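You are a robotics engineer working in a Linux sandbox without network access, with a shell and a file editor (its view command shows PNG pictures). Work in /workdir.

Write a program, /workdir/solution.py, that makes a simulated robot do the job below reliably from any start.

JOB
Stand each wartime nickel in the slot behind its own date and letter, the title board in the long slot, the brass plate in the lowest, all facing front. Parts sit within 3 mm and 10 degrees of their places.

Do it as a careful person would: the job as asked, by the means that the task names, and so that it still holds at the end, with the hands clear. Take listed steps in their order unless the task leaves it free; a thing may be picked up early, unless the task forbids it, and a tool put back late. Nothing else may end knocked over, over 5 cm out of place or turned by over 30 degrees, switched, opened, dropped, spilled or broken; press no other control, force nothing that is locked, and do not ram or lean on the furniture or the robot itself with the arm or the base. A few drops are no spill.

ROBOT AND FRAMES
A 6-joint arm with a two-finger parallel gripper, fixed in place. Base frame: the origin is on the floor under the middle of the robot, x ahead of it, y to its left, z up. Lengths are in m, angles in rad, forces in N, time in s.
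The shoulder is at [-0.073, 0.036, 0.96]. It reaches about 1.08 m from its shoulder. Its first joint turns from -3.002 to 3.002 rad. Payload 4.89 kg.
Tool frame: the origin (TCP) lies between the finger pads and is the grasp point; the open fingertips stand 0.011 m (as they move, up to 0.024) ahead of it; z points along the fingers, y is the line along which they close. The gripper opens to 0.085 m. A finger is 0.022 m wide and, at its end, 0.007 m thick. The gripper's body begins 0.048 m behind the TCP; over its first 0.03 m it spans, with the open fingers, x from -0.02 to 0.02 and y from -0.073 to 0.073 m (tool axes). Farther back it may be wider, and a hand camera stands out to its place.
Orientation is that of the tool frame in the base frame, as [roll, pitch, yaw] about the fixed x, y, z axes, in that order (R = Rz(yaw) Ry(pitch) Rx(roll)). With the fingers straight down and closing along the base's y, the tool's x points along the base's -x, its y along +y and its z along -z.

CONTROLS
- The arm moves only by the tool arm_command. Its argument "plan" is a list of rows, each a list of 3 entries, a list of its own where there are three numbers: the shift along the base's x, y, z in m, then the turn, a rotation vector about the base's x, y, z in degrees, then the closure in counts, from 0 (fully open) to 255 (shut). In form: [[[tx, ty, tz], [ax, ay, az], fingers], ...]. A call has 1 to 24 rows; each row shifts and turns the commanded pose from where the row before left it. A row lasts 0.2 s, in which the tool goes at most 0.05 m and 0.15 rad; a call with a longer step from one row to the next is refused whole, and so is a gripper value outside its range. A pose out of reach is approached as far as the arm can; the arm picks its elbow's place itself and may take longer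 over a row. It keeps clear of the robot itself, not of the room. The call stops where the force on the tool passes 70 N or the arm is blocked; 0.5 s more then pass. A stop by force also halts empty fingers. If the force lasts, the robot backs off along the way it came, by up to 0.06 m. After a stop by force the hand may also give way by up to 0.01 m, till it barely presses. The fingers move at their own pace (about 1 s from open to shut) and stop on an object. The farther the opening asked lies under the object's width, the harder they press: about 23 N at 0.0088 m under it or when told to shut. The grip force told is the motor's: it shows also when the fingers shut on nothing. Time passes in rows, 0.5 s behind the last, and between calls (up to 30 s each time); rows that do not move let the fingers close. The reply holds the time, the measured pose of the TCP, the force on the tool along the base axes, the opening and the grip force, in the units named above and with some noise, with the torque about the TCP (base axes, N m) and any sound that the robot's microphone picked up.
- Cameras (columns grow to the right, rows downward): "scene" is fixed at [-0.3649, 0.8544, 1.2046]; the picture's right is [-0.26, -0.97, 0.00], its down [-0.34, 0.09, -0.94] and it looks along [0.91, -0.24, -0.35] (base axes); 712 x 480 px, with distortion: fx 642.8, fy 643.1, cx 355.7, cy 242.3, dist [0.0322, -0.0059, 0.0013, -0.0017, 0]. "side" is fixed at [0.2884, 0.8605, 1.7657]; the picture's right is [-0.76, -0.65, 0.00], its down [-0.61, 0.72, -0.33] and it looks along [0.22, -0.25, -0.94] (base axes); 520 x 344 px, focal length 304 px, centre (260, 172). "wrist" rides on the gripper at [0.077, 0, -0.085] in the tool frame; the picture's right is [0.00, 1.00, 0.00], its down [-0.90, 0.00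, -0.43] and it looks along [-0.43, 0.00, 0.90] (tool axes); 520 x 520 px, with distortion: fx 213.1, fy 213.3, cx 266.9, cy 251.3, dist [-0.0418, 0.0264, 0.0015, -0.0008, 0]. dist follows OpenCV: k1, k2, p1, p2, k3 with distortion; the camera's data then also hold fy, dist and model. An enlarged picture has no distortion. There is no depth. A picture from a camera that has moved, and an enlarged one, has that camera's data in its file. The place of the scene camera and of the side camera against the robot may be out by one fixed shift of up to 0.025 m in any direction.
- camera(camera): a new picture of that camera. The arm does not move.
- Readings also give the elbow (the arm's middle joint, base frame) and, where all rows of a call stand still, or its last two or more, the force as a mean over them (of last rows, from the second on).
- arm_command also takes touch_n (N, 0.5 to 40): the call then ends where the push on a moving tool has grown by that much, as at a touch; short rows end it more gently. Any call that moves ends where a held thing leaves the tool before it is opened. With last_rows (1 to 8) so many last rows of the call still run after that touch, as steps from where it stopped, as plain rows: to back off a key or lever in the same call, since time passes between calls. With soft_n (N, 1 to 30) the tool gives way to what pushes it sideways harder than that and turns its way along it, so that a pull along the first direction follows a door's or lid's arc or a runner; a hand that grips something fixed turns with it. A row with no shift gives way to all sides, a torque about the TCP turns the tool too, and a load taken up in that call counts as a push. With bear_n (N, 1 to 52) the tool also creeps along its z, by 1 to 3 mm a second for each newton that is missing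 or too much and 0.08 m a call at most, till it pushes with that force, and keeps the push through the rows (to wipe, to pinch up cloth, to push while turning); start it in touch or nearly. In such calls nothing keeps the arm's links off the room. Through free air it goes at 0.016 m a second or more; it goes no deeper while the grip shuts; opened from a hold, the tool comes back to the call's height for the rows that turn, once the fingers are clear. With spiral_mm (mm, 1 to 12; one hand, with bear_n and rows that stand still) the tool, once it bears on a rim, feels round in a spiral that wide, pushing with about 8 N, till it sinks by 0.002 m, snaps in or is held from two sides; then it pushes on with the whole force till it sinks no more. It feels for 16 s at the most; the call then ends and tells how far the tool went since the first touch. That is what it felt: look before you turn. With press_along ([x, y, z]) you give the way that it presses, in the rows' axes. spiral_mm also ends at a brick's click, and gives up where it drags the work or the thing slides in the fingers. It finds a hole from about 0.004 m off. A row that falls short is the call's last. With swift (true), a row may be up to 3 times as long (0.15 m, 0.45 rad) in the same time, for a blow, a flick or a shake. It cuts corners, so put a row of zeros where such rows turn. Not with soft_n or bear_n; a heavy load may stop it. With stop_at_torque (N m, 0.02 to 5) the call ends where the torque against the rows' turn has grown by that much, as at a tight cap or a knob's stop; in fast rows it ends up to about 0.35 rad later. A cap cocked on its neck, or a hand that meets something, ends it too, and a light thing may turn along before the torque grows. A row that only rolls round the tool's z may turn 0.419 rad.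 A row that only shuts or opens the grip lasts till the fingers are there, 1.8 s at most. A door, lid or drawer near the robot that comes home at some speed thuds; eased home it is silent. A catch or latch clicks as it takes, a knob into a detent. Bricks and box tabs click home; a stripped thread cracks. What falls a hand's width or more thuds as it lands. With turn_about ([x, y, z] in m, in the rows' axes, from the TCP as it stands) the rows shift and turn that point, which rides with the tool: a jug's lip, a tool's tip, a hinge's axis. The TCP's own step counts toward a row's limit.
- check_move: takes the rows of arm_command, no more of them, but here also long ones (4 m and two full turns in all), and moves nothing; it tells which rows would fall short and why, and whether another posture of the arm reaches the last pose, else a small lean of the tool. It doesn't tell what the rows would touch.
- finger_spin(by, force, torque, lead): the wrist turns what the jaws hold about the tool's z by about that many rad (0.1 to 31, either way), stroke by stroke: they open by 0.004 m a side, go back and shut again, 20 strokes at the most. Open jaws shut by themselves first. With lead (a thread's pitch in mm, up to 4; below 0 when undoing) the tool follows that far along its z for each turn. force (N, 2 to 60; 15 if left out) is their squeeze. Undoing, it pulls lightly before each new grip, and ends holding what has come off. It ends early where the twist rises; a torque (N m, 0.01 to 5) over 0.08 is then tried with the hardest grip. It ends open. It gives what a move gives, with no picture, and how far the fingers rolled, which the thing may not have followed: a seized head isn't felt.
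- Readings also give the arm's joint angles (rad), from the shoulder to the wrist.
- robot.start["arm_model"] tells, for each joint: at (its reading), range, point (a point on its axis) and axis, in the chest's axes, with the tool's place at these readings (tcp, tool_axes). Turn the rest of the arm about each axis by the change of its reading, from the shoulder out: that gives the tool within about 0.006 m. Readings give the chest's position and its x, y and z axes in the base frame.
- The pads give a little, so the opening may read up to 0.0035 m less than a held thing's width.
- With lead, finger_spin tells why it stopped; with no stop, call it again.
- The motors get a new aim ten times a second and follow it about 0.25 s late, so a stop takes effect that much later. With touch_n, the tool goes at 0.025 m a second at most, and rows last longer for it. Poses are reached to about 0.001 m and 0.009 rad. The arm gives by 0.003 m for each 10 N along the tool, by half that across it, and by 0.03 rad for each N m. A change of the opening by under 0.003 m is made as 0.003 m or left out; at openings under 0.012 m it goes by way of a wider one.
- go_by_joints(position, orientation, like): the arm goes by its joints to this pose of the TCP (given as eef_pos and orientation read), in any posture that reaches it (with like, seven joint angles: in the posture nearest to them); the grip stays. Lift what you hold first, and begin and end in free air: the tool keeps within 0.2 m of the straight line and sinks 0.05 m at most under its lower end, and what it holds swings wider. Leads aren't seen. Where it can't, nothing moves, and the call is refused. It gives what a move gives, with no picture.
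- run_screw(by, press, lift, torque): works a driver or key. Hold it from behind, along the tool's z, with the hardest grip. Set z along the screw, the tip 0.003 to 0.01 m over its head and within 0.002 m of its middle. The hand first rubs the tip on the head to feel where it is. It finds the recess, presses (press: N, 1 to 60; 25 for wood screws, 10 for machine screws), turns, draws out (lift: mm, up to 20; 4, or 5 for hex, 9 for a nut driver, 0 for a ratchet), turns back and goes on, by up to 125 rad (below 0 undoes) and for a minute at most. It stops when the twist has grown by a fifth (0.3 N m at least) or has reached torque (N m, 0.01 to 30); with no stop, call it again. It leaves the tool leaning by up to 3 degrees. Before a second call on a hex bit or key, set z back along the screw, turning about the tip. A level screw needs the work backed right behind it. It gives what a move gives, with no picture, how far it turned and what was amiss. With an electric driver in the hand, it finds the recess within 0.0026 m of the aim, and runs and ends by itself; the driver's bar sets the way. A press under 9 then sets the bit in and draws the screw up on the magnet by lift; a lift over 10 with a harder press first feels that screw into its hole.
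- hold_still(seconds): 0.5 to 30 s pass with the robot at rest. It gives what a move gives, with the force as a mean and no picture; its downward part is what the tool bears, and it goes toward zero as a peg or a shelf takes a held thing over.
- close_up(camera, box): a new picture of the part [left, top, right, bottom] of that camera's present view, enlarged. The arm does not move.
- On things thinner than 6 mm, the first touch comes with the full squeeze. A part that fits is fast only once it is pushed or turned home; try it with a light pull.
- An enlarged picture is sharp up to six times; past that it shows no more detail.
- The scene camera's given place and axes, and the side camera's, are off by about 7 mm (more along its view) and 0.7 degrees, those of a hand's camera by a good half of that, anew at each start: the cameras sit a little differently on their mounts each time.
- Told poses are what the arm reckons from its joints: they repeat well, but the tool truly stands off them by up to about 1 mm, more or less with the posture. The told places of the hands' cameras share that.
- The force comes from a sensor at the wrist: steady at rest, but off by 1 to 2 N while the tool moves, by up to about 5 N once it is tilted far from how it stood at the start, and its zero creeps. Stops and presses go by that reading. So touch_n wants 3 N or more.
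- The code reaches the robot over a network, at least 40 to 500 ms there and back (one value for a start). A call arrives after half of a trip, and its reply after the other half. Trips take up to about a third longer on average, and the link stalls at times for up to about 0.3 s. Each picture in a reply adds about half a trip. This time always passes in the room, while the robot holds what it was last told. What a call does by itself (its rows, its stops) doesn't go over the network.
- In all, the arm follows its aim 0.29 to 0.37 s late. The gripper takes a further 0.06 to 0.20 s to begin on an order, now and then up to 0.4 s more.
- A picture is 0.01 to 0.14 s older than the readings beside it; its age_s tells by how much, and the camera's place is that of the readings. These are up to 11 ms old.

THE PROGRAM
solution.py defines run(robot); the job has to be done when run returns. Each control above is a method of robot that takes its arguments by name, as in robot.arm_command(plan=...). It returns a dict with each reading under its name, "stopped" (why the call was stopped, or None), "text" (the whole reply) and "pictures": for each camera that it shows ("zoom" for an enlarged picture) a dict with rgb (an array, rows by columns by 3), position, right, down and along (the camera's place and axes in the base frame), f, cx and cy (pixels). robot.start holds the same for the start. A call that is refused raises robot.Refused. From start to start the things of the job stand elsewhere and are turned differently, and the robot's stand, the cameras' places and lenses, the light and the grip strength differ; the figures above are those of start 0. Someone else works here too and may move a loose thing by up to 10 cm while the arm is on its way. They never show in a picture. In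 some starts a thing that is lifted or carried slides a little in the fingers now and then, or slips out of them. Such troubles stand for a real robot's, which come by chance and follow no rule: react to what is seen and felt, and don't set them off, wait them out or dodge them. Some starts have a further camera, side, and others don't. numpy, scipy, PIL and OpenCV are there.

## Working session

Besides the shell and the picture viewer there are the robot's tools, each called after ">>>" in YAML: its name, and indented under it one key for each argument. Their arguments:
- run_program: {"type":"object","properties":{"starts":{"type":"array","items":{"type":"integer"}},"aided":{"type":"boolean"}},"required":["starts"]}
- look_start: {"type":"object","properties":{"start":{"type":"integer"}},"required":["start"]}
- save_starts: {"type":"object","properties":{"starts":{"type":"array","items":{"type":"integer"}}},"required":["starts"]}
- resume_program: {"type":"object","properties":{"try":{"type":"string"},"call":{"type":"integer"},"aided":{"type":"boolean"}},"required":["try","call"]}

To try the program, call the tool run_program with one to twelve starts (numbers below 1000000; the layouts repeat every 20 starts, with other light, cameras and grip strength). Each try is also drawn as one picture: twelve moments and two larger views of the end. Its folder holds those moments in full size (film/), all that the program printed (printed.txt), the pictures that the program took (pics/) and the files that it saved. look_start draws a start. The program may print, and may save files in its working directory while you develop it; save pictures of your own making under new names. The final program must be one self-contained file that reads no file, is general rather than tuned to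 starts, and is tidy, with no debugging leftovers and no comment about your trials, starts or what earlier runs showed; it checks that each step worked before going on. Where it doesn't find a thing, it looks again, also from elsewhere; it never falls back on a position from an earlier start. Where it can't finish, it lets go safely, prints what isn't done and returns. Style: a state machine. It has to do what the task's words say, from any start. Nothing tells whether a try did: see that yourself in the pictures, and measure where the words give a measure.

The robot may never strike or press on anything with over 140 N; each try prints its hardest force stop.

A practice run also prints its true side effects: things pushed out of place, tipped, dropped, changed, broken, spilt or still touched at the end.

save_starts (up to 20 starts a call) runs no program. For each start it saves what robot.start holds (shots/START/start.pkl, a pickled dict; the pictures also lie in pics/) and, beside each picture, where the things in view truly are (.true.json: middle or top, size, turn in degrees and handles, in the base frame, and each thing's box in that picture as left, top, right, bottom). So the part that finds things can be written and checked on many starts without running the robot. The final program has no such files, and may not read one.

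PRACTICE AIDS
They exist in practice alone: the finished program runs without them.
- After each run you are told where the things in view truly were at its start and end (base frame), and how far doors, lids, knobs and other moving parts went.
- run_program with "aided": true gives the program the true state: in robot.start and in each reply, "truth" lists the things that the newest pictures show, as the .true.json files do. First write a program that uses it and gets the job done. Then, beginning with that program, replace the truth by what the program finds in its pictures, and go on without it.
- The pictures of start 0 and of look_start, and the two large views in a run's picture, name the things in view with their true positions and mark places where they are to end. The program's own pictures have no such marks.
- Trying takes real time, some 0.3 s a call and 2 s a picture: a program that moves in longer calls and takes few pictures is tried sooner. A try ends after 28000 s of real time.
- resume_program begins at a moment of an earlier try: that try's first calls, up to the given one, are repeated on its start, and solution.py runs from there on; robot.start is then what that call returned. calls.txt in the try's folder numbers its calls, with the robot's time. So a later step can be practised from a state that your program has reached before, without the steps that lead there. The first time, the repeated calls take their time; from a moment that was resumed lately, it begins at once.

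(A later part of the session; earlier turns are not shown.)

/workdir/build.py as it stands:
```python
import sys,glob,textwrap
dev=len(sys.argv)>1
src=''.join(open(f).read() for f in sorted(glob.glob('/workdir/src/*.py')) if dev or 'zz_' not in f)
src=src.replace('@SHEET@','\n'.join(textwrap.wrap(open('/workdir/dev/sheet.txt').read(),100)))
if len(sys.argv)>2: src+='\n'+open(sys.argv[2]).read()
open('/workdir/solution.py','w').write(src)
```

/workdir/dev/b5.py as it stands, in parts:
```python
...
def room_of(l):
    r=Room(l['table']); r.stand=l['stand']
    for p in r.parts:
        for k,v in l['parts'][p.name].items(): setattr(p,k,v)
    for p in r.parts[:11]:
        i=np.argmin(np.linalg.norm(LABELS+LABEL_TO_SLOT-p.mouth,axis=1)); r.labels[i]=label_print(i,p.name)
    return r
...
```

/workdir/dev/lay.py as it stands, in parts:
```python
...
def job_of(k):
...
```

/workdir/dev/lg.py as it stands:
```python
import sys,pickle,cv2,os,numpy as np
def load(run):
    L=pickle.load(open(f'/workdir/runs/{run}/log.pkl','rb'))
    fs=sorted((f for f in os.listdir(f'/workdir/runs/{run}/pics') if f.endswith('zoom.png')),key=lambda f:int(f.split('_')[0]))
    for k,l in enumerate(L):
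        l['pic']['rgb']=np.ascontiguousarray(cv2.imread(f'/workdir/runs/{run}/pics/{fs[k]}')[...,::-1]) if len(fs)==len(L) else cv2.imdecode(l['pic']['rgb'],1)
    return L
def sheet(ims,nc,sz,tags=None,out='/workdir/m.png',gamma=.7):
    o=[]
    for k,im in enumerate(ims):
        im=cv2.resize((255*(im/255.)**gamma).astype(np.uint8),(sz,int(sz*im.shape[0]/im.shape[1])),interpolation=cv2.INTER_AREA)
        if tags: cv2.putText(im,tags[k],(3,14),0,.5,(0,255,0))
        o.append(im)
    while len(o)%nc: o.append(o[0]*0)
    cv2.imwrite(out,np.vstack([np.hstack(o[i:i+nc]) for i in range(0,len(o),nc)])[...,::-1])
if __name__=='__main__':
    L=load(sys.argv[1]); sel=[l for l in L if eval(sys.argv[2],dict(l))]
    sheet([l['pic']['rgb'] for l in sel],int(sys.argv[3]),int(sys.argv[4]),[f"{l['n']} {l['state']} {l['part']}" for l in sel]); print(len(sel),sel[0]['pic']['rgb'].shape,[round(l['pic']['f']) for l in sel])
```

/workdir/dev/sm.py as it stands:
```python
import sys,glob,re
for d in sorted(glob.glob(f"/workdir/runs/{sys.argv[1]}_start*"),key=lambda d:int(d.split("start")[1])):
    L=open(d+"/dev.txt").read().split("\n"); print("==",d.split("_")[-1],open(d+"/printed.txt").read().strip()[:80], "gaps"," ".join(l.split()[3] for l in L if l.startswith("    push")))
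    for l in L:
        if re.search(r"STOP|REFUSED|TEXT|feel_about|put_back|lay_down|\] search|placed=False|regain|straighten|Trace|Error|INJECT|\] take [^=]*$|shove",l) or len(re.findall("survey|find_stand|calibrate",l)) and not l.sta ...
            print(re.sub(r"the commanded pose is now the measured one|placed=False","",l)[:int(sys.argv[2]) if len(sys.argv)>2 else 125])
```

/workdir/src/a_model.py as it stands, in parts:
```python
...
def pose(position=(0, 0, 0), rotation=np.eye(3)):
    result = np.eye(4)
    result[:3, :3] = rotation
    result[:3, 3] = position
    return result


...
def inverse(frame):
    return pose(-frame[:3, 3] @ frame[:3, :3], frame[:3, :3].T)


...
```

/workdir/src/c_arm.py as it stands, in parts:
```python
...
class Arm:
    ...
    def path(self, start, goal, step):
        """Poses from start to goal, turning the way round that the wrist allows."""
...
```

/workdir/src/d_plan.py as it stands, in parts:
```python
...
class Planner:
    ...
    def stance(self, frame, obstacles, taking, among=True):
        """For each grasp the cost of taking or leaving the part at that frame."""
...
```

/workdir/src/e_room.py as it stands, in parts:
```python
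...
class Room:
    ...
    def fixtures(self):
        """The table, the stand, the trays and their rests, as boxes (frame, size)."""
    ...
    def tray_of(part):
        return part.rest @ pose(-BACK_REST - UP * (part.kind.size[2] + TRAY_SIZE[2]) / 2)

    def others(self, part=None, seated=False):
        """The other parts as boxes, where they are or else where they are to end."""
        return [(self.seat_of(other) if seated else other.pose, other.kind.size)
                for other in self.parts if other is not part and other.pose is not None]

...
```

>>> run_program:
  starts: [36,38,47,48,49,50,51,52,53,54,55,57]
  aided: true

```text
start 36: the program ran to its end; ended at 709 s after 360 calls; force stops 0; side effects: none; picture: runs/017_start36/film.png
truly, at the start (base frame, m): stepped coin stand middle [0.521, 0.516, 0.795], turned -43.0 degrees; wartime nickel holder middle [0.698, 0.373, 0.793], turned -47.0 degrees; wartime nickel holder middle [0.247, 0.71, 0.793], turned -52.0 degrees; wartime nickel holder middle [0.704, 0.27, 0.793], turned -47.0 degrees; wartime nickel holder middle [0.25, 0.814, 0.793], turned -52.0 degrees; wartime nickel holder middle [0.348, 0.688, 0.793], turned -52.0 degrees; wartime nickel holder middle [0.752, 0.315, 0.793], turned -47.0 degrees; wartime nickel holder middle [0.198, 0.773, 0.793], turned -52.0 degrees; wartime nickel holder middle [0.649, 0.329, 0.793], turned -47.0 degrees; wartime nickel holder middle [0.758, 0.211, 0.793], turned -47.0 degrees; wartime nickel holder middle [0.296, 0.647, 0.793], turned -52.0 degrees; wartime nickel holder middle [0.299, 0.751, 0.793], turned -52.0 degrees; title board middle [0.804, 0.362, 0.81], turned -47.0 degrees; brass plate middle [0.354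, 0.794, 0.782], turned -52.0 degrees; first nickel board middle [0.3, 0.752, 0.768], turned -52.0 degrees
truly, at the end (base frame, m): stepped coin stand middle [0.521, 0.516, 0.795], turned -43.0 degrees; wartime nickel holder middle [0.42, 0.546, 0.806], turned -43.0 degrees; wartime nickel holder middle [0.466, 0.503, 0.806], turned -43.0 degrees; wartime nickel holder middle [0.512, 0.46, 0.806], turned -43.0 degrees; wartime nickel holder middle [0.558, 0.418, 0.806], turned -43.0 degrees; wartime nickel holder middle [0.453, 0.581, 0.826], turned -43.0 degrees; wartime nickel holder middle [0.498, 0.539, 0.826], turned -43.0 degrees; wartime nickel holder middle [0.545, 0.495, 0.826], turned -43.0 degrees; wartime nickel holder middle [0.591, 0.453, 0.826], turned -43.0 degrees; wartime nickel holder middle [0.508, 0.595, 0.846], turned -43.0 degrees; wartime nickel holder middle [0.554, 0.552, 0.846], turned -43.0 degrees; wartime nickel holder middle [0.601, 0.51, 0.846], turned -43.0 degrees; title board middle [0.579, 0.579, 0.854], turned -43.0 degrees; brass plate middle [0.461, 0.451, 0.78], turned -43.0 degrees; second nickel board middle [0.753, 0.316, 0.774], turned -47.0 degrees; first nickel board middle [0.299, 0.751, 0.768], turned -52.0 degrees
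All parts stand in their slots.

start 38: the program ran to its end; ended at 881 s after 472 calls; force stops 0; side effects: none; picture: runs/017_start38/film.png
truly, at the start (base frame, m): stepped coin stand middle [0.578, 0.55, 0.795], turned -44.0 degrees; wartime nickel holder middle [0.744, 0.409, 0.793], turned -49.0 degrees; wartime nickel holder middle [0.338, 0.719, 0.793], turned -52.0 degrees; wartime nickel holder middle [0.747, 0.306, 0.793], turned -49.0 degrees; wartime nickel holder middle [0.34, 0.822, 0.793], turned -52.0 degrees; wartime nickel holder middle [0.439, 0.697, 0.793], turned -52.0 degrees; wartime nickel holder middle [0.797, 0.349, 0.793], turned -49.0 degrees; wartime nickel holder middle [0.288, 0.782, 0.793], turned -52.0 degrees; wartime nickel holder middle [0.694, 0.366, 0.793], turned -49.0 degrees; wartime nickel holder middle [0.799, 0.245, 0.793], turned -49.0 degrees; wartime nickel holder middle [0.387, 0.656, 0.793], turned -52.0 degrees; wartime nickel holder middle [0.39, 0.759, 0.793], turned -52.0 degrees; title board middle [0.849, 0.395, 0.81], turned -49.0 degrees; brass plate middle [0.445, 0.803, 0.782], turned -52.0 degrees
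truly, at the end (base frame, m): stepped coin stand middle [0.578, 0.55, 0.795], turned -44.0 degrees; wartime nickel holder middle [0.477, 0.583, 0.806], turned -44.0 degrees; wartime nickel holder middle [0.523, 0.539, 0.806], turned -44.0 degrees; wartime nickel holder middle [0.568, 0.494, 0.806], turned -44.0 degrees; wartime nickel holder middle [0.613, 0.45, 0.806], turned -44.0 degrees; wartime nickel holder middle [0.511, 0.617, 0.826], turned -44.0 degrees; wartime nickel holder middle [0.556, 0.573, 0.826], turned -44.0 degrees; wartime nickel holder middle [0.601, 0.529, 0.826], turned -45.0 degrees; wartime nickel holder middle [0.646, 0.485, 0.826], turned -44.0 degrees; wartime nickel holder middle [0.567, 0.629, 0.846], turned -44.0 degrees; wartime nickel holder middle [0.613, 0.585, 0.846], turned -44.0 degrees; wartime nickel holder middle [0.658, 0.541, 0.846], turned -44.0 degrees; title board middle [0.638, 0.611, 0.854], turned -44.0 degrees; brass plate middle [0.516, 0.487, 0.78], turned -44.0 degrees; first nickel board middle [0.39, 0.76, 0.768], turned -52.0 degrees; second nickel board middle [0.797, 0.35, 0.774], turned -49.0 degrees
All parts stand in their slots.

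start 47: the program ran to its end; ended at 969 s after 435 calls; force stops 0; side effects: none; picture: runs/017_start47/film.png
truly, at the start (base frame, m): stepped coin stand middle [0.478, 0.596, 0.795], turned -42.0 degrees; wartime nickel holder middle [0.615, 0.413, 0.793], turned -41.0 degrees; wartime nickel holder middle [0.213, 0.763, 0.793], turned -46.0 degrees; wartime nickel holder middle [0.632, 0.311, 0.793], turned -41.0 degrees; wartime nickel holder middle [0.204, 0.867, 0.793], turned -46.0 degrees; wartime nickel holder middle [0.316, 0.752, 0.793], turned -46.0 degrees; wartime nickel holder middle [0.675, 0.361, 0.793], turned -41.0 degrees; wartime nickel holder middle [0.157, 0.821, 0.793], turned -46.0 degrees; wartime nickel holder middle [0.572, 0.363, 0.793], turned -41.0 degrees; wartime nickel holder middle [0.693, 0.259, 0.793], turned -41.0 degrees; wartime nickel holder middle [0.269, 0.706, 0.793], turned -46.0 degrees; wartime nickel holder middle [0.26, 0.81, 0.793], turned -46.0 degrees; title board middle [0.721, 0.414, 0.81], turned -41.0 degrees; brass plate middle [0.31, 0.859, 0.782], turned -46.0 degrees; first nickel board middle [0.262, 0.811, 0.768], turned -46.0 degrees
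truly, at the end (base frame, m): stepped coin stand middle [0.478, 0.596, 0.795], turned -42.0 degrees; wartime nickel holder middle [0.376, 0.624, 0.806], turned -41.0 degrees; wartime nickel holder middle [0.424, 0.582, 0.806], turned -41.0 degrees; wartime nickel holder middle [0.471, 0.541, 0.806], turned -42.0 degrees; wartime nickel holder middle [0.518, 0.498, 0.806], turned -42.0 degrees; wartime nickel holder middle [0.409, 0.66, 0.826], turned -42.0 degrees; wartime nickel holder middle [0.456, 0.618, 0.826], turned -41.0 degrees; wartime nickel holder middle [0.502, 0.576, 0.826], turned -42.0 degrees; wartime nickel holder middle [0.55, 0.534, 0.826], turned -41.0 degrees; wartime nickel holder middle [0.464, 0.675, 0.846], turned -41.0 degrees; wartime nickel holder middle [0.511, 0.633, 0.846], turned -42.0 degrees; wartime nickel holder middle [0.558, 0.591, 0.846], turned -42.0 degrees; title board middle [0.535, 0.66, 0.854], turned -42.0 degrees; brass plate middle [0.42, 0.53, 0.78], turned -42.0 degrees; second nickel board middle [0.677, 0.362, 0.774], turned -41.0 degrees; first nickel board middle [0.262, 0.811, 0.768], turned -46.0 degrees
All parts stand in their slots.

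start 48: the program ran to its end; ended at 784 s after 344 calls; force stops 0; side effects: none; picture: runs/017_start48/film.png
truly, at the start (base frame, m): stepped coin stand middle [0.568, 0.569, 0.795], turned -41.0 degrees; wartime nickel holder middle [0.726, 0.402, 0.793], turned -47.0 degrees; wartime nickel holder middle [0.305, 0.744, 0.793], turned -56.0 degrees; wartime nickel holder middle [0.731, 0.298, 0.793], turned -47.0 degrees; wartime nickel holder middle [0.315, 0.848, 0.793], turned -56.0 degrees; wartime nickel holder middle [0.405, 0.715, 0.793], turned -56.0 degrees; wartime nickel holder middle [0.78, 0.343, 0.793], turned -47.0 degrees; wartime nickel holder middle [0.26, 0.811, 0.793], turned -56.0 degrees; wartime nickel holder middle [0.677, 0.357, 0.793], turned -47.0 degrees; wartime nickel holder middle [0.785, 0.239, 0.793], turned -47.0 degrees; wartime nickel holder middle [0.35, 0.678, 0.793], turned -56.0 degrees; wartime nickel holder middle [0.36, 0.782, 0.793], turned -56.0 degrees; title board middle [0.831, 0.39, 0.81], turned -47.0 degrees; brass plate middle [0.418, 0.821, 0.782], turned -56.0 degrees; second nickel board middle [0.781, 0.344, 0.774], turned -47.0 degrees
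truly, at the end (base frame, m): stepped coin stand middle [0.568, 0.569, 0.795], turned -41.0 degrees; wartime nickel holder middle [0.467, 0.596, 0.806], turned -41.0 degrees; wartime nickel holder middle [0.514, 0.555, 0.806], turned -41.0 degrees; wartime nickel holder middle [0.562, 0.514, 0.806], turned -41.0 degrees; wartime nickel holder middle [0.609, 0.473, 0.806], turned -41.0 degrees; wartime nickel holder middle [0.498, 0.633, 0.826], turned -41.0 degrees; wartime nickel holder middle [0.546, 0.592, 0.826], turned -41.0 degrees; wartime nickel holder middle [0.593, 0.55, 0.826], turned -41.0 degrees; wartime nickel holder middle [0.64, 0.509, 0.826], turned -41.0 degrees; wartime nickel holder middle [0.553, 0.648, 0.846], turned -41.0 degrees; wartime nickel holder middle [0.601, 0.607, 0.846], turned -41.0 degrees; wartime nickel holder middle [0.648, 0.565, 0.846], turned -41.0 degrees; title board middle [0.625, 0.634, 0.854], turned -41.0 degrees; brass plate middle [0.51, 0.503, 0.78], turned -41.0 degrees; second nickel board middle [0.781, 0.344, 0.774], turned -47.0 degrees; first nickel board middle [0.361, 0.782, 0.768], turned -56.0 degrees
truly, parts that move: coin case lid turns from 0 (shut) to 105 (open) degrees: -0 at the start, -0 to -0 on the way, -0 at the end
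All parts stand in their slots.

start 49: the program ran to its end; ended at 809 s after 389 calls; force stops 0; side effects: none; picture: runs/017_start49/film.png
truly, at the start (base frame, m): stepped coin stand middle [0.469, 0.517, 0.795], turned -44.0 degrees; wartime nickel holder middle [0.627, 0.371, 0.793], turned -55.0 degrees; wartime nickel holder middle [0.186, 0.734, 0.793], turned -55.0 degrees; wartime nickel holder middle [0.618, 0.268, 0.793], turned -55.0 degrees; wartime nickel holder middle [0.194, 0.838, 0.793], turned -55.0 degrees; wartime nickel holder middle [0.286, 0.707, 0.793], turned -55.0 degrees; wartime nickel holder middle [0.672, 0.305, 0.793], turned -55.0 degrees; wartime nickel holder middle [0.14, 0.8, 0.793], turned -55.0 degrees; wartime nickel holder middle [0.572, 0.334, 0.793], turned -55.0 degrees; wartime nickel holder middle [0.663, 0.202, 0.793], turned -55.0 degrees; wartime nickel holder middle [0.232, 0.669, 0.793], turned -55.0 degrees; wartime nickel holder middle [0.24, 0.772, 0.793], turned -55.0 degrees; title board middle [0.73, 0.345, 0.81], turned -55.0 degrees; brass plate middle [0.297, 0.812, 0.782], turned -55.0 degrees; second nickel board middle [0.674, 0.307, 0.774], turned -55.0 degrees
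truly, at the end (base frame, m): stepped coin stand middle [0.469, 0.517, 0.795], turned -44.0 degrees; wartime nickel holder middle [0.369, 0.549, 0.806], turned -44.0 degrees; wartime nickel holder middle [0.414, 0.506, 0.806], turned -44.0 degrees; wartime nickel holder middle [0.46, 0.462, 0.806], turned -44.0 degrees; wartime nickel holder middle [0.505, 0.419, 0.806], turned -44.0 degrees; wartime nickel holder middle [0.402, 0.584, 0.826], turned -44.0 degrees; wartime nickel holder middle [0.447, 0.54, 0.826], turned -44.0 degrees; wartime nickel holder middle [0.493, 0.497, 0.826], turned -44.0 degrees; wartime nickel holder middle [0.538, 0.453, 0.826], turned -44.0 degrees; wartime nickel holder middle [0.457, 0.597, 0.846], turned -44.0 degrees; wartime nickel holder middle [0.503, 0.553, 0.846], turned -44.0 degrees; wartime nickel holder middle [0.549, 0.51, 0.846], turned -44.0 degrees; title board middle [0.528, 0.58, 0.854], turned -44.0 degrees; brass plate middle [0.408, 0.454, 0.78], turned -44.0 degrees; second nickel board middle [0.672, 0.306, 0.774], turned -55.0 degrees; first nickel board middle [0.241, 0.773, 0.768], turned -55.0 degrees
All parts stand in their slots.

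start 50: the program ran to its end; ended at 873 s after 405 calls; force stops 0; side effects: none; picture: runs/017_start50/film.png
truly, at the start (base frame, m): stepped coin stand middle [0.546, 0.618, 0.796], turned 117.0 degrees; wartime nickel holder middle [0.646, 0.391, 0.793], turned -47.0 degrees; wartime nickel holder middle [0.224, 0.748, 0.793], turned -40.0 degrees; wartime nickel holder middle [0.651, 0.287, 0.793], turned -47.0 degrees; wartime nickel holder middle [0.206, 0.85, 0.793], turned -40.0 degrees; wartime nickel holder middle [0.328, 0.747, 0.793], turned -40.0 degrees; wartime nickel holder middle [0.7, 0.332, 0.793], turned -47.0 degrees; wartime nickel holder middle [0.163, 0.8, 0.793], turned -40.0 degrees; wartime nickel holder middle [0.597, 0.346, 0.793], turned -47.0 degrees; wartime nickel holder middle [0.706, 0.228, 0.793], turned -47.0 degrees; wartime nickel holder middle [0.285, 0.696, 0.793], turned -40.0 degrees; wartime nickel holder middle [0.267, 0.798, 0.793], turned -40.0 degrees; title board middle [0.752, 0.379, 0.81], turned -47.0 degrees; brass plate middle [0.312, 0.852, 0.782], turned -40.0 degrees
truly, at the end (base frame, m): stepped coin stand middle [0.546, 0.618, 0.796], turned 117.0 degrees; wartime nickel holder middle [0.629, 0.554, 0.808], turned 117.0 degrees; wartime nickel holder middle [0.6, 0.61, 0.808], turned 117.0 degrees; wartime nickel holder middle [0.572, 0.666, 0.808], turned 117.0 degrees; wartime nickel holder middle [0.543, 0.722, 0.808], turned 117.0 degrees; wartime nickel holder middle [0.586, 0.532, 0.827], turned 117.0 degrees; wartime nickel holder middle [0.557, 0.588, 0.827], turned 117.0 degrees; wartime nickel holder middle [0.529, 0.644, 0.827], turned 117.0 degrees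; wartime nickel holder middle [0.5, 0.701, 0.827], turned 117.0 degrees; wartime nickel holder middle [0.529, 0.538, 0.846], turned 117.0 degrees; wartime nickel holder middle [0.5, 0.594, 0.847], turned 117.0 degrees; wartime nickel holder middle [0.472, 0.65, 0.847], turned 117.0 degrees; title board middle [0.468, 0.578, 0.855], turned 117.0 degrees; brass plate middle [0.624, 0.657, 0.782], turned 117.0 degrees; nickel middle [0.794, 0.69, 0.763], turned -40.0 degrees; nickel middle [0.777, 0.707, 0.763], turned -30.0 degrees
All parts stand in their slots.

start 51: the program ran to its end; ended at 916 s after 438 calls; force stops 0; side effects: none; picture: runs/017_start51/film.png
truly, at the start (base frame, m): stepped coin stand middle [0.529, 0.641, 0.796], turned 61.0 degrees; wartime nickel holder middle [0.662, 0.494, 0.793], turned -47.0 degrees; wartime nickel holder middle [0.246, 0.791, 0.793], turned -43.0 degrees; wartime nickel holder middle [0.669, 0.39, 0.793], turned -47.0 degrees; wartime nickel holder middle [0.232, 0.893, 0.793], turned -43.0 degrees; wartime nickel holder middle [0.35, 0.785, 0.793], turned -43.0 degrees; wartime nickel holder middle [0.717, 0.435, 0.793], turned -47.0 degrees; wartime nickel holder middle [0.187, 0.845, 0.793], turned -43.0 degrees; wartime nickel holder middle [0.614, 0.448, 0.793], turned -47.0 degrees; wartime nickel holder middle [0.724, 0.332, 0.793], turned -47.0 degrees; wartime nickel holder middle [0.305, 0.737, 0.793], turned -43.0 degrees; wartime nickel holder middle [0.291, 0.839, 0.793], turned -43.0 degrees; title board middle [0.768, 0.483, 0.81], turned -47.0 degrees; brass plate middle [0.338, 0.891, 0.782], turned -43.0 degrees; second nickel board middle [0.718, 0.437, 0.774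], turned -47.0 degrees
truly, at the end (base frame, m): stepped coin stand middle [0.529, 0.641, 0.796], turned 61.0 degrees; wartime nickel holder middle [0.523, 0.536, 0.808], turned 61.0 degrees; wartime nickel holder middle [0.554, 0.591, 0.808], turned 61.0 degrees; wartime nickel holder middle [0.584, 0.646, 0.808], turned 61.0 degrees; wartime nickel holder middle [0.615, 0.701, 0.808], turned 61.0 degrees; wartime nickel holder middle [0.481, 0.559, 0.827], turned 61.0 degrees; wartime nickel holder middle [0.512, 0.615, 0.827], turned 61.0 degrees; wartime nickel holder middle [0.542, 0.669, 0.827], turned 61.0 degrees; wartime nickel holder middle [0.572, 0.725, 0.827], turned 61.0 degrees; wartime nickel holder middle [0.454, 0.61, 0.847], turned 61.0 degrees; wartime nickel holder middle [0.485, 0.665, 0.847], turned 61.0 degrees; wartime nickel holder middle [0.515, 0.72, 0.847], turned 61.0 degrees; title board middle [0.453, 0.682, 0.855], turned 61.0 degrees; brass plate middle [0.606, 0.598, 0.783], turned 61.0 degrees; second nickel board middle [0.716, 0.435, 0.774], turned -47.0 degrees; nickel middle [0.876, 0.656, 0.763], turned -35.0 degrees
All parts stand in their slots.

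start 52: the program ran to its end; ended at 955 s after 407 calls; force stops 0; side effects: none; picture: runs/017_start52/film.png
truly, at the start (base frame, m): stepped coin stand middle [0.485, 0.644, 0.795], turned -51.0 degrees; wartime nickel holder middle [0.655, 0.451, 0.793], turned -37.0 degrees; wartime nickel holder middle [0.248, 0.801, 0.793], turned -42.0 degrees; wartime nickel holder middle [0.678, 0.35, 0.793], turned -37.0 degrees; wartime nickel holder middle [0.232, 0.904, 0.793], turned -42.0 degrees; wartime nickel holder middle [0.352, 0.797, 0.793], turned -42.0 degrees; wartime nickel holder middle [0.718, 0.403, 0.793], turned -37.0 degrees; wartime nickel holder middle [0.188, 0.854, 0.793], turned -42.0 degrees; wartime nickel holder middle [0.615, 0.398, 0.793], turned -37.0 degrees; wartime nickel holder middle [0.742, 0.302, 0.793], turned -37.0 degrees; wartime nickel holder middle [0.308, 0.748, 0.793], turned -42.0 degrees; wartime nickel holder middle [0.292, 0.85, 0.793], turned -42.0 degrees; title board middle [0.761, 0.458, 0.81], turned -37.0 degrees; brass plate middle [0.339, 0.902, 0.782], turned -42.0 degrees
truly, at the end (base frame, m): stepped coin stand middle [0.485, 0.644, 0.795], turned -51.0 degrees; wartime nickel holder middle [0.389, 0.688, 0.806], turned -51.0 degrees; wartime nickel holder middle [0.429, 0.639, 0.806], turned -51.0 degrees; wartime nickel holder middle [0.468, 0.59, 0.806], turned -51.0 degrees; wartime nickel holder middle [0.508, 0.541, 0.806], turned -51.0 degrees; wartime nickel holder middle [0.427, 0.718, 0.826], turned -51.0 degrees; wartime nickel holder middle [0.466, 0.669, 0.826], turned -51.0 degrees; wartime nickel holder middle [0.506, 0.62, 0.826], turned -51.0 degrees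; wartime nickel holder middle [0.545, 0.571, 0.826], turned -51.0 degrees; wartime nickel holder middle [0.484, 0.724, 0.846], turned -51.0 degrees; wartime nickel holder middle [0.523, 0.675, 0.846], turned -51.0 degrees; wartime nickel holder middle [0.563, 0.626, 0.846], turned -51.0 degrees; title board middle [0.551, 0.698, 0.854], turned -51.0 degrees; brass plate middle [0.416, 0.588, 0.78], turned -51.0 degrees; first nickel board middle [0.293, 0.852, 0.768], turned -42.0 degrees; second nickel board middle [0.72, 0.404, 0.774], turned -37.0 degrees
All parts stand in their slots.

start 53: the program ran to its end; ended at 1082 s after 468 calls; force stops 0; side effects: none; picture: runs/017_start53/film.png
truly, at the start (base frame, m): stepped coin stand middle [0.484, 0.515, 0.796], turned -151.0 degrees; wartime nickel holder middle [0.662, 0.328, 0.793], turned -50.0 degrees; wartime nickel holder middle [0.228, 0.657, 0.793], turned -42.0 degrees; wartime nickel holder middle [0.663, 0.225, 0.793], turned -50.0 degrees; wartime nickel holder middle [0.213, 0.759, 0.793], turned -42.0 degrees; wartime nickel holder middle [0.332, 0.653, 0.793], turned -42.0 degrees; wartime nickel holder middle [0.714, 0.267, 0.793], turned -50.0 degrees; wartime nickel holder middle [0.169, 0.71, 0.793], turned -42.0 degrees; wartime nickel holder middle [0.612, 0.286, 0.793], turned -50.0 degrees; wartime nickel holder middle [0.715, 0.164, 0.793], turned -50.0 degrees; wartime nickel holder middle [0.288, 0.603, 0.793], turned -42.0 degrees; wartime nickel holder middle [0.272, 0.706, 0.793], turned -42.0 degrees; title board middle [0.767, 0.312, 0.81], turned -50.0 degrees; brass plate middle [0.319, 0.758, 0.782], turned -42.0 degrees; first nickel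 board middle [0.274, 0.707, 0.768], turned -42.0 degrees
truly, at the end (base frame, m): stepped coin stand middle [0.484, 0.515, 0.796], turned -150.0 degrees; wartime nickel holder middle [0.544, 0.601, 0.808], turned -151.0 degrees; wartime nickel holder middle [0.489, 0.57, 0.808], turned -150.0 degrees; wartime nickel holder middle [0.434, 0.539, 0.808], turned -150.0 degrees; wartime nickel holder middle [0.379, 0.508, 0.808], turned -150.0 degrees; wartime nickel holder middle [0.567, 0.559, 0.827], turned -151.0 degrees; wartime nickel holder middle [0.513, 0.528, 0.827], turned -150.0 degrees; wartime nickel holder middle [0.458, 0.496, 0.827], turned -150.0 degrees; wartime nickel holder middle [0.403, 0.466, 0.827], turned -150.0 degrees; wartime nickel holder middle [0.564, 0.502, 0.847], turned -150.0 degrees; wartime nickel holder middle [0.509, 0.47, 0.847], turned -150.0 degrees; wartime nickel holder middle [0.455, 0.439, 0.847], turned -150.0 degrees; title board middle [0.673, 0.45, 0.765], turned -138.0 degrees; brass plate middle [0.44, 0.592, 0.783], turned -150.0 degrees; nickel middle [0.57, 0.839, 0.763], turned 25.0 degrees; nickel middle [0.59, 0.822, 0.763], turned 33.0 degrees
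Not done: title board

start 54: the program ran to its end; ended at 822 s after 364 calls; force stops 0; side effects: none; picture: runs/017_start54/film.png
truly, at the start (base frame, m): stepped coin stand middle [0.554, 0.525, 0.795], turned -126.0 degrees; wartime nickel holder middle [0.698, 0.35, 0.793], turned -45.0 degrees; wartime nickel holder middle [0.293, 0.701, 0.793], turned -46.0 degrees; wartime nickel holder middle [0.708, 0.247, 0.793], turned -45.0 degrees; wartime nickel holder middle [0.284, 0.805, 0.793], turned -46.0 degrees; wartime nickel holder middle [0.396, 0.691, 0.793], turned -46.0 degrees; wartime nickel holder middle [0.754, 0.294, 0.793], turned -45.0 degrees; wartime nickel holder middle [0.237, 0.759, 0.793], turned -46.0 degrees; wartime nickel holder middle [0.651, 0.303, 0.793], turned -45.0 degrees; wartime nickel holder middle [0.765, 0.191, 0.793], turned -45.0 degrees; wartime nickel holder middle [0.349, 0.644, 0.793], turned -46.0 degrees; wartime nickel holder middle [0.34, 0.748, 0.793], turned -46.0 degrees; title board middle [0.804, 0.344, 0.81], turned -45.0 degrees; brass plate middle [0.39, 0.797, 0.782], turned -46.0 degrees
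truly, at the end (base frame, m): stepped coin stand middle [0.554, 0.525, 0.795], turned -126.0 degrees; wartime nickel holder middle [0.571, 0.628, 0.807], turned -125.0 degrees; wartime nickel holder middle [0.534, 0.577, 0.807], turned -126.0 degrees; wartime nickel holder middle [0.498, 0.526, 0.806], turned -126.0 degrees; wartime nickel holder middle [0.461, 0.475, 0.806], turned -126.0 degrees; wartime nickel holder middle [0.61, 0.601, 0.827], turned -125.0 degrees; wartime nickel holder middle [0.573, 0.549, 0.827], turned -126.0 degrees; wartime nickel holder middle [0.536, 0.498, 0.826], turned -126.0 degrees; wartime nickel holder middle [0.5, 0.447, 0.826], turned -126.0 degrees; wartime nickel holder middle [0.63, 0.547, 0.847], turned -125.0 degrees; wartime nickel holder middle [0.594, 0.495, 0.846], turned -125.0 degrees; wartime nickel holder middle [0.557, 0.444, 0.846], turned -126.0 degrees; title board middle [0.623, 0.474, 0.855], turned -126.0 degrees; brass plate middle [0.482, 0.577, 0.78], turned -126.0 degrees; first nickel board middle [0.342, 0.749, 0.768], turned -46.0 degrees; nickel middle [0.623, 0.854, 0.763], turned 30.0 degrees
truly, parts that move: scale tare button slides from 0 (shut) to 2 (open) mm: -0 at the start, -0 to -0 on the way, -0 at the end
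All parts stand in their slots.

start 55: the program ran to its end; ended at 955 s after 385 calls; force stops 0; side effects: none; picture: runs/017_start55/film.png
truly, at the start (base frame, m): stepped coin stand middle [0.55, 0.483, 0.795], turned -46.0 degrees; wartime nickel holder middle [0.734, 0.335, 0.793], turned -43.0 degrees; wartime nickel holder middle [0.302, 0.668, 0.793], turned -58.0 degrees; wartime nickel holder middle [0.747, 0.233, 0.793], turned -43.0 degrees; wartime nickel holder middle [0.314, 0.771, 0.793], turned -58.0 degrees; wartime nickel holder middle [0.4, 0.636, 0.793], turned -58.0 degrees; wartime nickel holder middle [0.792, 0.281, 0.793], turned -43.0 degrees; wartime nickel holder middle [0.259, 0.736, 0.793], turned -58.0 degrees; wartime nickel holder middle [0.689, 0.287, 0.793], turned -43.0 degrees; wartime nickel holder middle [0.805, 0.178, 0.793], turned -43.0 degrees; wartime nickel holder middle [0.344, 0.601, 0.793], turned -58.0 degrees; wartime nickel holder middle [0.357, 0.704, 0.793], turned -58.0 degrees; title board middle [0.84, 0.332, 0.81], turned -43.0 degrees; brass plate middle [0.416, 0.741, 0.782], turned -58.0 degrees
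truly, at the end (base frame, m): stepped coin stand middle [0.55, 0.483, 0.795], turned -46.0 degrees; wartime nickel holder middle [0.451, 0.518, 0.806], turned -46.0 degrees; wartime nickel holder middle [0.495, 0.473, 0.806], turned -46.0 degrees; wartime nickel holder middle [0.539, 0.428, 0.806], turned -46.0 degrees; wartime nickel holder middle [0.583, 0.383, 0.806], turned -46.0 degrees; wartime nickel holder middle [0.485, 0.552, 0.826], turned -46.0 degrees; wartime nickel holder middle [0.529, 0.507, 0.826], turned -46.0 degrees; wartime nickel holder middle [0.573, 0.462, 0.826], turned -46.0 degrees; wartime nickel holder middle [0.617, 0.417, 0.826], turned -46.0 degrees; wartime nickel holder middle [0.541, 0.563, 0.846], turned -46.0 degrees; wartime nickel holder middle [0.586, 0.518, 0.846], turned -46.0 degrees; wartime nickel holder middle [0.63, 0.473, 0.846], turned -46.0 degrees; title board middle [0.612, 0.543, 0.854], turned -46.0 degrees; brass plate middle [0.488, 0.421, 0.78], turned -46.0 degrees; first nickel board middle [0.359, 0.705, 0.768], turned -58.0 degrees; second nickel board middle [0.794, 0.282, 0.774], turned -43.0 degrees
truly, parts that move: coin case lid turns from 0 (shut) to 105 (open) degrees: -0 at the start, -0 to -0 on the way, -0 at the end
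All parts stand in their slots.

start 57: the program ran to its end; ended at 810 s after 386 calls; force stops 0; side effects: none; picture: runs/017_start57/film.png
truly, at the start (base frame, m): stepped coin stand middle [0.45, 0.668, 0.795], turned -47.0 degrees; wartime nickel holder middle [0.64, 0.504, 0.793], turned -42.0 degrees; wartime nickel holder middle [0.171, 0.839, 0.793], turned -46.0 degrees; wartime nickel holder middle [0.656, 0.402, 0.793], turned -42.0 degrees; wartime nickel holder middle [0.163, 0.942, 0.793], turned -46.0 degrees; wartime nickel holder middle [0.274, 0.828, 0.793], turned -46.0 degrees; wartime nickel holder middle [0.7, 0.451, 0.793], turned -42.0 degrees; wartime nickel holder middle [0.115, 0.896, 0.793], turned -46.0 degrees; wartime nickel holder middle [0.596, 0.455, 0.793], turned -42.0 degrees; wartime nickel holder middle [0.716, 0.349, 0.793], turned -42.0 degrees; wartime nickel holder middle [0.227, 0.782, 0.793], turned -46.0 degrees; wartime nickel holder middle [0.218, 0.885, 0.793], turned -46.0 degrees; title board middle [0.746, 0.503, 0.81], turned -42.0 degrees; brass plate middle [0.269, 0.934, 0.782], turned -46.0 degrees
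truly, at the end (base frame, m): stepped coin stand middle [0.45, 0.668, 0.795], turned -47.0 degrees; wartime nickel holder middle [0.352, 0.705, 0.806], turned -47.0 degrees; wartime nickel holder middle [0.395, 0.659, 0.806], turned -47.0 degrees; wartime nickel holder middle [0.438, 0.614, 0.806], turned -46.0 degrees; wartime nickel holder middle [0.482, 0.568, 0.806], turned -47.0 degrees; wartime nickel holder middle [0.386, 0.738, 0.826], turned -47.0 degrees; wartime nickel holder middle [0.43, 0.692, 0.826], turned -47.0 degrees; wartime nickel holder middle [0.473, 0.646, 0.826], turned -47.0 degrees; wartime nickel holder middle [0.516, 0.601, 0.826], turned -46.0 degrees; wartime nickel holder middle [0.443, 0.749, 0.846], turned -47.0 degrees; wartime nickel holder middle [0.486, 0.703, 0.846], turned -47.0 degrees; wartime nickel holder middle [0.53, 0.657, 0.846], turned -47.0 degrees; title board middle [0.513, 0.727, 0.854], turned -47.0 degrees; brass plate middle [0.386, 0.608, 0.78], turned -47.0 degrees; first nickel board middle [0.22, 0.886, 0.768], turned -46.0 degrees; second nickel board middle [0.701, 0.453, 0.774], turned -42.0 degrees
All parts stand in their slots.
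```

```bash
cd /workdir; python3 dev/sm.py 017 135
```

```text
== start36 All parts stand in their slots. gaps -0.0 -0.1 -0.2 -0.2 -0.5 -0.4 -0.6 -1.1 -0.3 -0.5 -0.6 -0.0 -0.4
    INJECT plan slot before 7
    INJECT slot before [81.2 30.1  0. ] 3.3
== start38 All parts stand in their slots. gaps -0.7 8.7 -0.7 -0.4 -0.2 -0.4 7.0 6.7 15.9 6.8 5.0 -0.5 -0.5 6.4 13.1 22.0 12.9 -0.6 6.2 6.0 23.9 5.9 -0.5
    INJECT plan slot after 2
    INJECT slot after [ 35.8 -10.8   0. ] -5.9
[198-210 t398 c0.1] feel_about 1943 P 
[332-346 t645 c0.1] feel_about 1944 D 
   STOP 387 sight_slot stopped in row 3: the held thing left the tool;  [847.  395.  941.1] [-0.9, -0.4, 0.1]
    noted title board  seen6 at[848.4 393.8 809.1] up0.01 err[-1.   0.1 -0.9] yaw0.1 tilt0/0
[387-395 t731 c0.8] search title board 
[426-436 t816 c0.1] feel_about title board 
== start47 All parts stand in their slots. gaps -14.9 -15.1 -1.1 -0.3 -0.4 -0.0 0.2 -0.2 -0.5 -1.0 -0.2 -0.3 -1.0 -0.3 -0.3
    INJECT plan part after 7
[63-71 t180 c0.0] put_back 1945 D 
    noted 1945 D  seen2 at[269.6 705.3 792.7] up0.07 err[ 1.7 -0.8 -0.4] yaw0.2 tilt4/0
[71-79 t196 c0.5] search 1945 D 
    INJECT part after [ -0.9 -27.2   0. ] -0.4
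[207-213 t481 c0.1] take 1943 P 
[217-227 t518 c7.0] survey 1943 P missing []
== start48 All parts stand in their slots. gaps -0.5 -0.4 -0.4 -0.6 -0.0 -0.6 -0.8 -0.7 -0.3 -0.5 -0.5 -0.5 -0.8
    INJECT plan slot before 7
    INJECT slot before [ 15.5 -76.8   0. ] 4.1
== start49 All parts stand in their slots. gaps -0.5 -0.1 -0.0 -0.4 -0.6 -0.5 -0.9 -0.3 -0.9 -0.3 -0.5 0.1 -0.2
    INJECT plan part after 4
    INJECT part after [  7.9 -57.1   0. ] -2.0
[102-113 t233 c0.1] take 1942 P 
[117-133 t277 c6.6] survey 1942 P missing []
== start50 All parts stand in their slots. gaps 0.3 0.4 0.8 -0.6 -0.4 0.5 0.6 0.2 0.1 0.2 0.6 0.2 -0.1
    INJECT plan part before 6
    INJECT part before [-15.4 -25.7   0. ] -0.9
[165-169 t366 c2.0] survey 1943 P missing []
== start51 All parts stand in their slots. gaps 0.8 0.9 0.4 -1.6 -0.4 0.7 0.5 -0.1 0.7 0.7 0.5 0.3 -1.0
    INJECT plan slot before 3
    INJECT slot before [41.2 26.6  0. ] -4.5
    noted 1945 P  seen1 at[455.  609.4 850.2] up0.08 err[ 0.1 -3.6  3. ] yaw-0.1 tilt5/8
    noted 1945 P  seen1 at[453.7 609.  848.5] up0.15 err[-0.9 -2.7  1.1] yaw-0.1 tilt9/8
    noted 1945 P  seen2 at[452.7 609.5 846.5] up0.16 err[-1.  -1.3 -0.7] yaw0.1 tilt9/8
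    noted 1945 S  seen1 at[513.8 719.3 847.7] up0.16 err[-0.6 -2.5  0.3] yaw0.2 tilt9/8
    noted 1945 S  seen2 at[513.5 719.6 847.1] up0.16 err[-0.5 -2.  -0.2] yaw0.1 tilt9/8
[396-406 t866 c0.1] straighten 1945 P 
[411-423 t891 c0.1] straighten 1945 S 
== start52 All parts stand in their slots. gaps 2.9 -0.2 -0.4 -0.4 6.3 6.3 15.3 6.1 -0.2 -0.8 -0.3 3.5 -1.2 -0.8 2.6 -0.1
    INJECT plan part after 3
    INJECT part after [ -2.3 -68.3   0. ] 2.4
[68-79 t194 c0.1] take 1945 S 
[83-87 t212 c2.3] survey 1945 S missing []
[169-180 t440 c0.1] feel_about 1942 S 
== start53 Not done: title board gaps 0.5 10.0 10.2 19.1 10.1 0.6 0.3 6.0 -0.7 2.5 0.7 0.5 0.6 6.8 6.7 15.4 6.9 -0.6
    INJECT plan part after 3
[83-94 t208 c0.1] feel_about 1945 P 
    INJECT part after [ 22.8 -84.8   0. ] -1.8
[101-111 t244 c0.1] take 1945 S 
[115-119 t261 c4.6] survey 1945 S missing []
[357-370 t831 c0.1] feel_about 1944 S 
   STOP 385 sight_slot stopped in row 19: the held thing left the tool;  [626.2 397.7 973.9] [0.0, -0.4, 0.5]
   TEXT 385 heard: thud
    noted title board  seen0 at[674.3 450.6 763.9] up-1.00 err[-1.3 -1.1 -0.5] yaw0.8 tilt89/90
[385-401 t898 c7.7] search title board 
    noted title board  seen0 at[674.4 450.5 763.8] up-1.00 err[-1.4 -1.2 -0.6] yaw0.5 tilt89/90
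[423-432 t982 c4.7] search title board 
    noted title board  seen0 at[674.2 450.4 763.9] up-1.00 err[-1.1 -1.1 -0.5] yaw0.6 tilt89/90
[432-441 t1010 c2.8] search title board 
    noted title board  seen0 at[674.2 450.5 764.1] up-1.00 err[-1.2 -0.9 -0.5] yaw0.7 tilt90/90
[441-450 t1034 c2.4] search title board 
    noted title board  seen0 at[674.9 450.7 764.1] up-1.00 err[-1.8 -0.9 -0.8] yaw0.7 tilt89/90
[450-458 t1053 c2.2] search title board 
== start54 All parts stand in their slots. gaps 9.5 0.0 0.1 -0.1 0.0 -0.1 0.2 0.1 -0.2 -0.0 0.2 -0.0 -1.6 0.0
    INJECT plan slot after 1
    INJECT slot after [83.2 42.9  0. ] -7.7
== start55 All parts stand in their slots. gaps -0.0 -0.7 -0.4 -7.0 -0.3 -0.4 -0.1 -0.4 -0.4 -0.6 -0.3 -0.4 -0.8 0.0
    INJECT plan slot after 4
    INJECT slot after [-51.4 -33.    0. ] -4.6
== start57 All parts stand in their slots. gaps -0.6 5.2 -0.1 -0.0 12.9 4.0 -0.4 -0.3 -0.2 -0.3 -0.4 -0.0 7.7 15.1 33.3 15.2 -0.4
    INJECT plan slot after 5
    INJECT slot after [-19.9 -14.1   0. ] 5.9
[339-350 t738 c0.1] feel_about title board 
```

View /workdir/runs/017_start53/film.png

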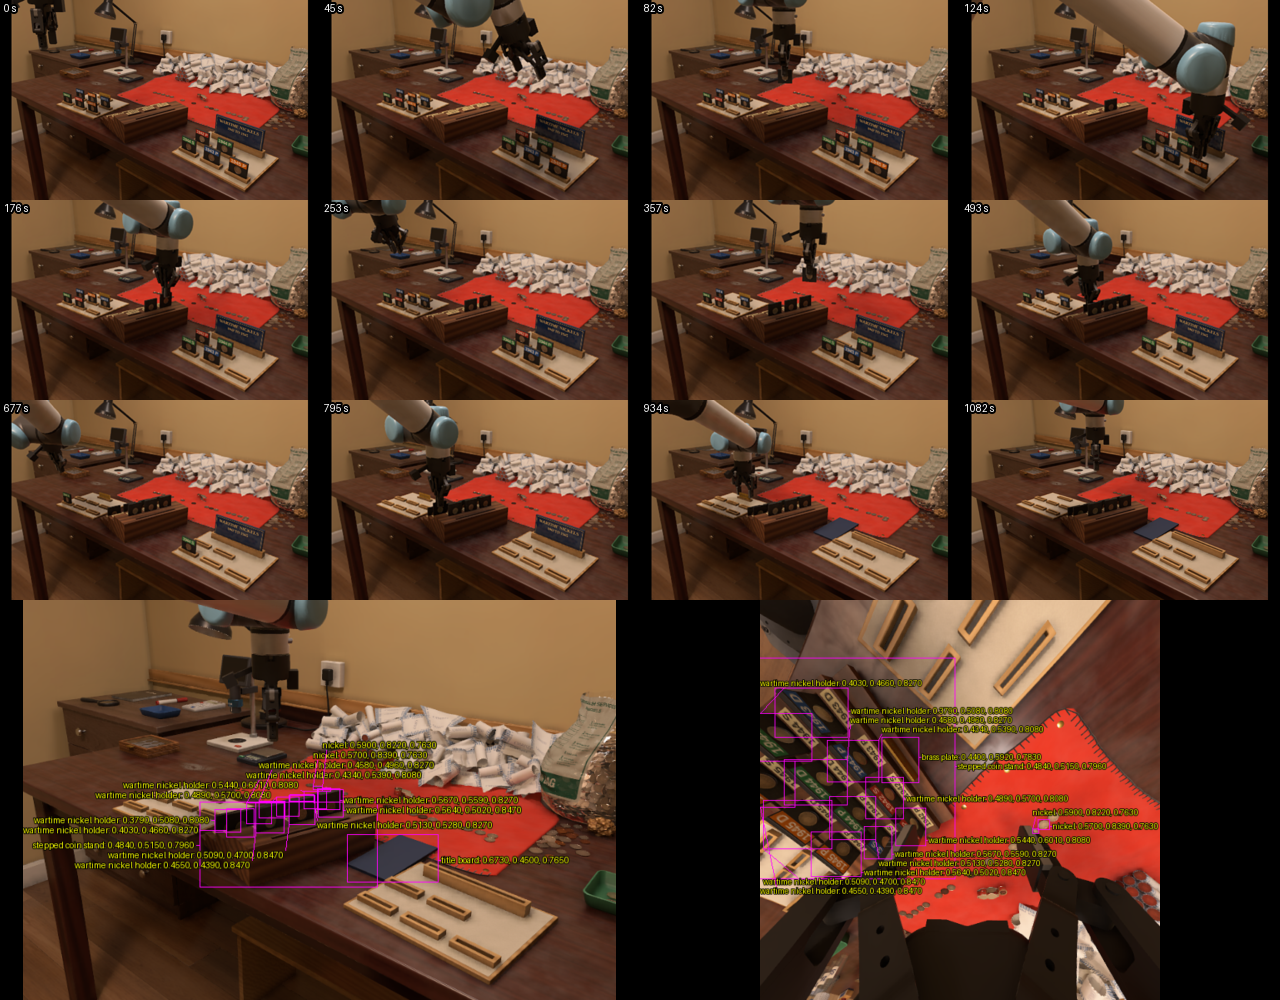

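```bash
cd /workdir && python3 build.py && cat dev/p3.py; cat dev/lay.py; cat > dev/why.py <<'E'
import sys; sys.path[:0]=['/workdir','/workdir/dev']
from b5 import *; import lay
def job_at(run,n,k):
    L=load(run); l=[l for l in L if l['n']>=n][0]; job=lay.job_of(k); job.room=room_of(l); return job,l
if __name__=='__main__':
    job,l=job_at(sys.argv[1],int(sys.argv[2]),int(sys.argv[3])); room=job.room; p=room.named['title board']
    p.pose=p.pose if p.pose is not None else p.last
    print(p.pose[:3,3]*1000,(inverse(room.stand)@p.pose)[:3,3]*1000,(inverse(room.tray_of(p))@p.pose)[:3,3]*1000)
    pl=job.planners[TITLE]; fx=room.fixtures()
    for name,obs in (('none',fx[:1]),('stand',fx[:5]),('no stand',fx[:1]+fx[5:]),('all',fx+room.others(p))):
        t=pl.stance(p.pose,obs,True); print(name,np.isfinite(t).sum(),t.min())
E
OMP_NUM_THREADS=1 python3 dev/why.py 017_start53 424 13
```

```text
import sys; sys.path.insert(0,'/workdir/dev')
from lay import *
def fallen(j,p,rng):
    r=j.room; k=p.kind; obs=r.fixtures()+r.others(p); pts=lattice(k.size,13)
    for _ in range(300):
        mode=rng.choice(['flat','onrest','lean','lean2','far'])
        spin=rng.choice(k.spins+[np.eye(4)]*3); side=rng.choice([-1,1])
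        yaw=rng.normal(0,.25) if mode!='far' else rng.uniform(0,6.3)
        tilt=dict(flat=90,onrest=90,far=90,lean=rng.uniform(60,80),lean2=rng.uniform(15,55))[mode]*DEG
        off=dict(flat=[rng.normal(0,.02),rng.normal(0,.04),0],onrest=[rng.normal(0,.008),rng.normal(0,.003),0],far=[0,0,0]).get(mode,[rng.normal(0,.01),rng.normal(0,.03),0])
        F=p.rest@pose(off)@turn(UP*yaw)@turn([side*tilt,0,0])@spin
        if mode=='far': F[:2,3]+=(r.stand@p.seat-p.rest)[:2,3]*rng.uniform(0,1)+rng.normal(0,.02,2)
        F[2,3]=.92
        for step in (.002,.0002):
            while clearances(carry(shifted(F,-UP*step),pts),obs)>0: F=shifted(F,-UP*step)
        P=carry(F,pts); c=clearances(P[:,None],obs)<.0012
        T=P[c][:,:2].astype(np.float32)
        if len(T)<3: continue
        if cv2.pointPolygonTest(cv2.convexHull(T),tuple(map(float,F[:2,3])),True)>.002 and P[:,2].min()<.84: return mode,F
    return None,None
rng=np.random.default_rng(int(sys.argv[2])); names=eval(sys.argv[3])
for it in range(int(sys.argv[1])):
    k=int(rng.integers(20)); j=job_of(k); r=j.room
    if any(p.pose is None for p in r.parts): continue
    order=sorted(r.parts[:11],key=lambda p:p.mouth[1])+r.parts[11:]
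    n=int(rng.choice(names)); p=order[n]
    for o in order[:n]: o.pose=r.stand@o.seat; o.berth=o.seat; o.placed=o.moved=True
    mode,F=fallen(j,p,rng)
    if F is None: continue
    p.pose=F; p.moved=True; t=time.time()
    st,out=simulate(j); tag=p.name[2:6] if p.kind is HOLDER else p.name[:2]
    d=F[:3,3]-j.arm.base
    print(it,'OK ' if st=='inspect' else 'BAD',k,p.name[:6],mode,f"r{math.hypot(*d[:2]):.2f} z{F[2,3]:.3f} up{-F[2,1]:.1f} top{(j.arm.outward(F[:3,3])@F[:3,2]):.1f} {time.time()-t:.0f}s",[f"{i}|{o[len(tag)+1:]}" for i,o in enumerate(out) if o.startswith(tag)],flush=True)
import sys,pickle,time,copy; sys.path.insert(0,'/workdir')
import solution as S
from solution import *
import kin
np.set_printoptions(precision=2,suppress=True,linewidth=200)
class R: 
    Refused=KeyboardInterrupt
    def __init__(s,k): s.start=pickle.load(open(f'/workdir/shots/{k}/start.pkl','rb'))
LEFT={"1944 D":(-80,-134),"1942 S":(0,-134),"1945 D":(80,-134),"1943 D":(-80,-68),"1945 S":(0,-68),"1943 S":(80,-68)}
RIGHT={"1945 P":(-80,-134),"1943 P":(0,-134),"1944 S":(80,-134),"1942 P":(-80,-68),"1944 P":(0,-68)}
_P={}
_Pl=S.Planner
def _mk(arm,kind,g):
    if kind not in _P: _P[kind]=_Pl(arm,kind,g)
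    p=copy.copy(_P[kind]); p.arm=arm; return p
S.Planner=_mk
def job_of(k):
    j=Job(R(k)); r=j.room; T=kin.truth(k); f=lambda n:[t for t in T if n in t['name']]
    st=f('stand')[0]; r.table=.76; r.stand=upright([*st['centre'][:2],.76],st['yaw']*DEG)
    P=r.named
    for i,d in enumerate(DATES): P[d].mouth=LABELS[i]+LABEL_TO_SLOT
    for name,arr in(('brass plate',LEFT),('title board',RIGHT)):
        t=f(name)
        if not t: print('missing',name); continue
        t=t[0]; F=upright(t['centre'],t['yaw']*DEG); P[name].pose=P[name].rest=F
        for d,(x,y) in arr.items():
            G=F@pose([x*MM,y*MM,0]); G[2,3]=.793
            h=min(f('holder'),key=lambda h:np.linalg.norm(h['centre']-G[:3,3]))
            if np.linalg.norm(h['centre']-G[:3,3])<.006: G=upright(h['centre'],h['yaw']*DEG)
            P[d].pose=P[d].rest=G
    return j
def gdesc(g,F=None):
    z=g.tool[:3,2]; s=('F' if g.by_faces else 'E' if g.force==12 else 'C')
    return s+(f"{math.degrees(math.acos(-(F@g.tool)[2,2])):.0f}" if F is not None else '')
def simulate(j,verbose=True):
    out=[]; tot=0
    for it in range(40):
        st=j.choose()
        if st.__name__!='sight_part': break
        p=j.part; cost,g,b=j.plan(p); F=p.pose
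        p.pose=b; p.berth=inverse(j.room.stand)@b if j.room.in_stand(b) else None; p.moved=True; p.placed=np.allclose(b,j.room.seat_of(p))
        out.append(f"{p.name[2:6] if p.kind is HOLDER else p.name[:2]}:{gdesc(g,F)}>{gdesc(g,p.pose)[1:]}:{cost:.0f}{'' if p.placed else '*' if j.room.in_stand(b) else '^' if is_upright(b) else '_'}")
    return st.__name__,out
[674.33 450.57 763.88] [-131.12  150.67    5.51] [-165.27   87.81    1.14]
none 17 1.6092851592444888
stand 0 inf
no stand 0 inf
all 0 inf
```

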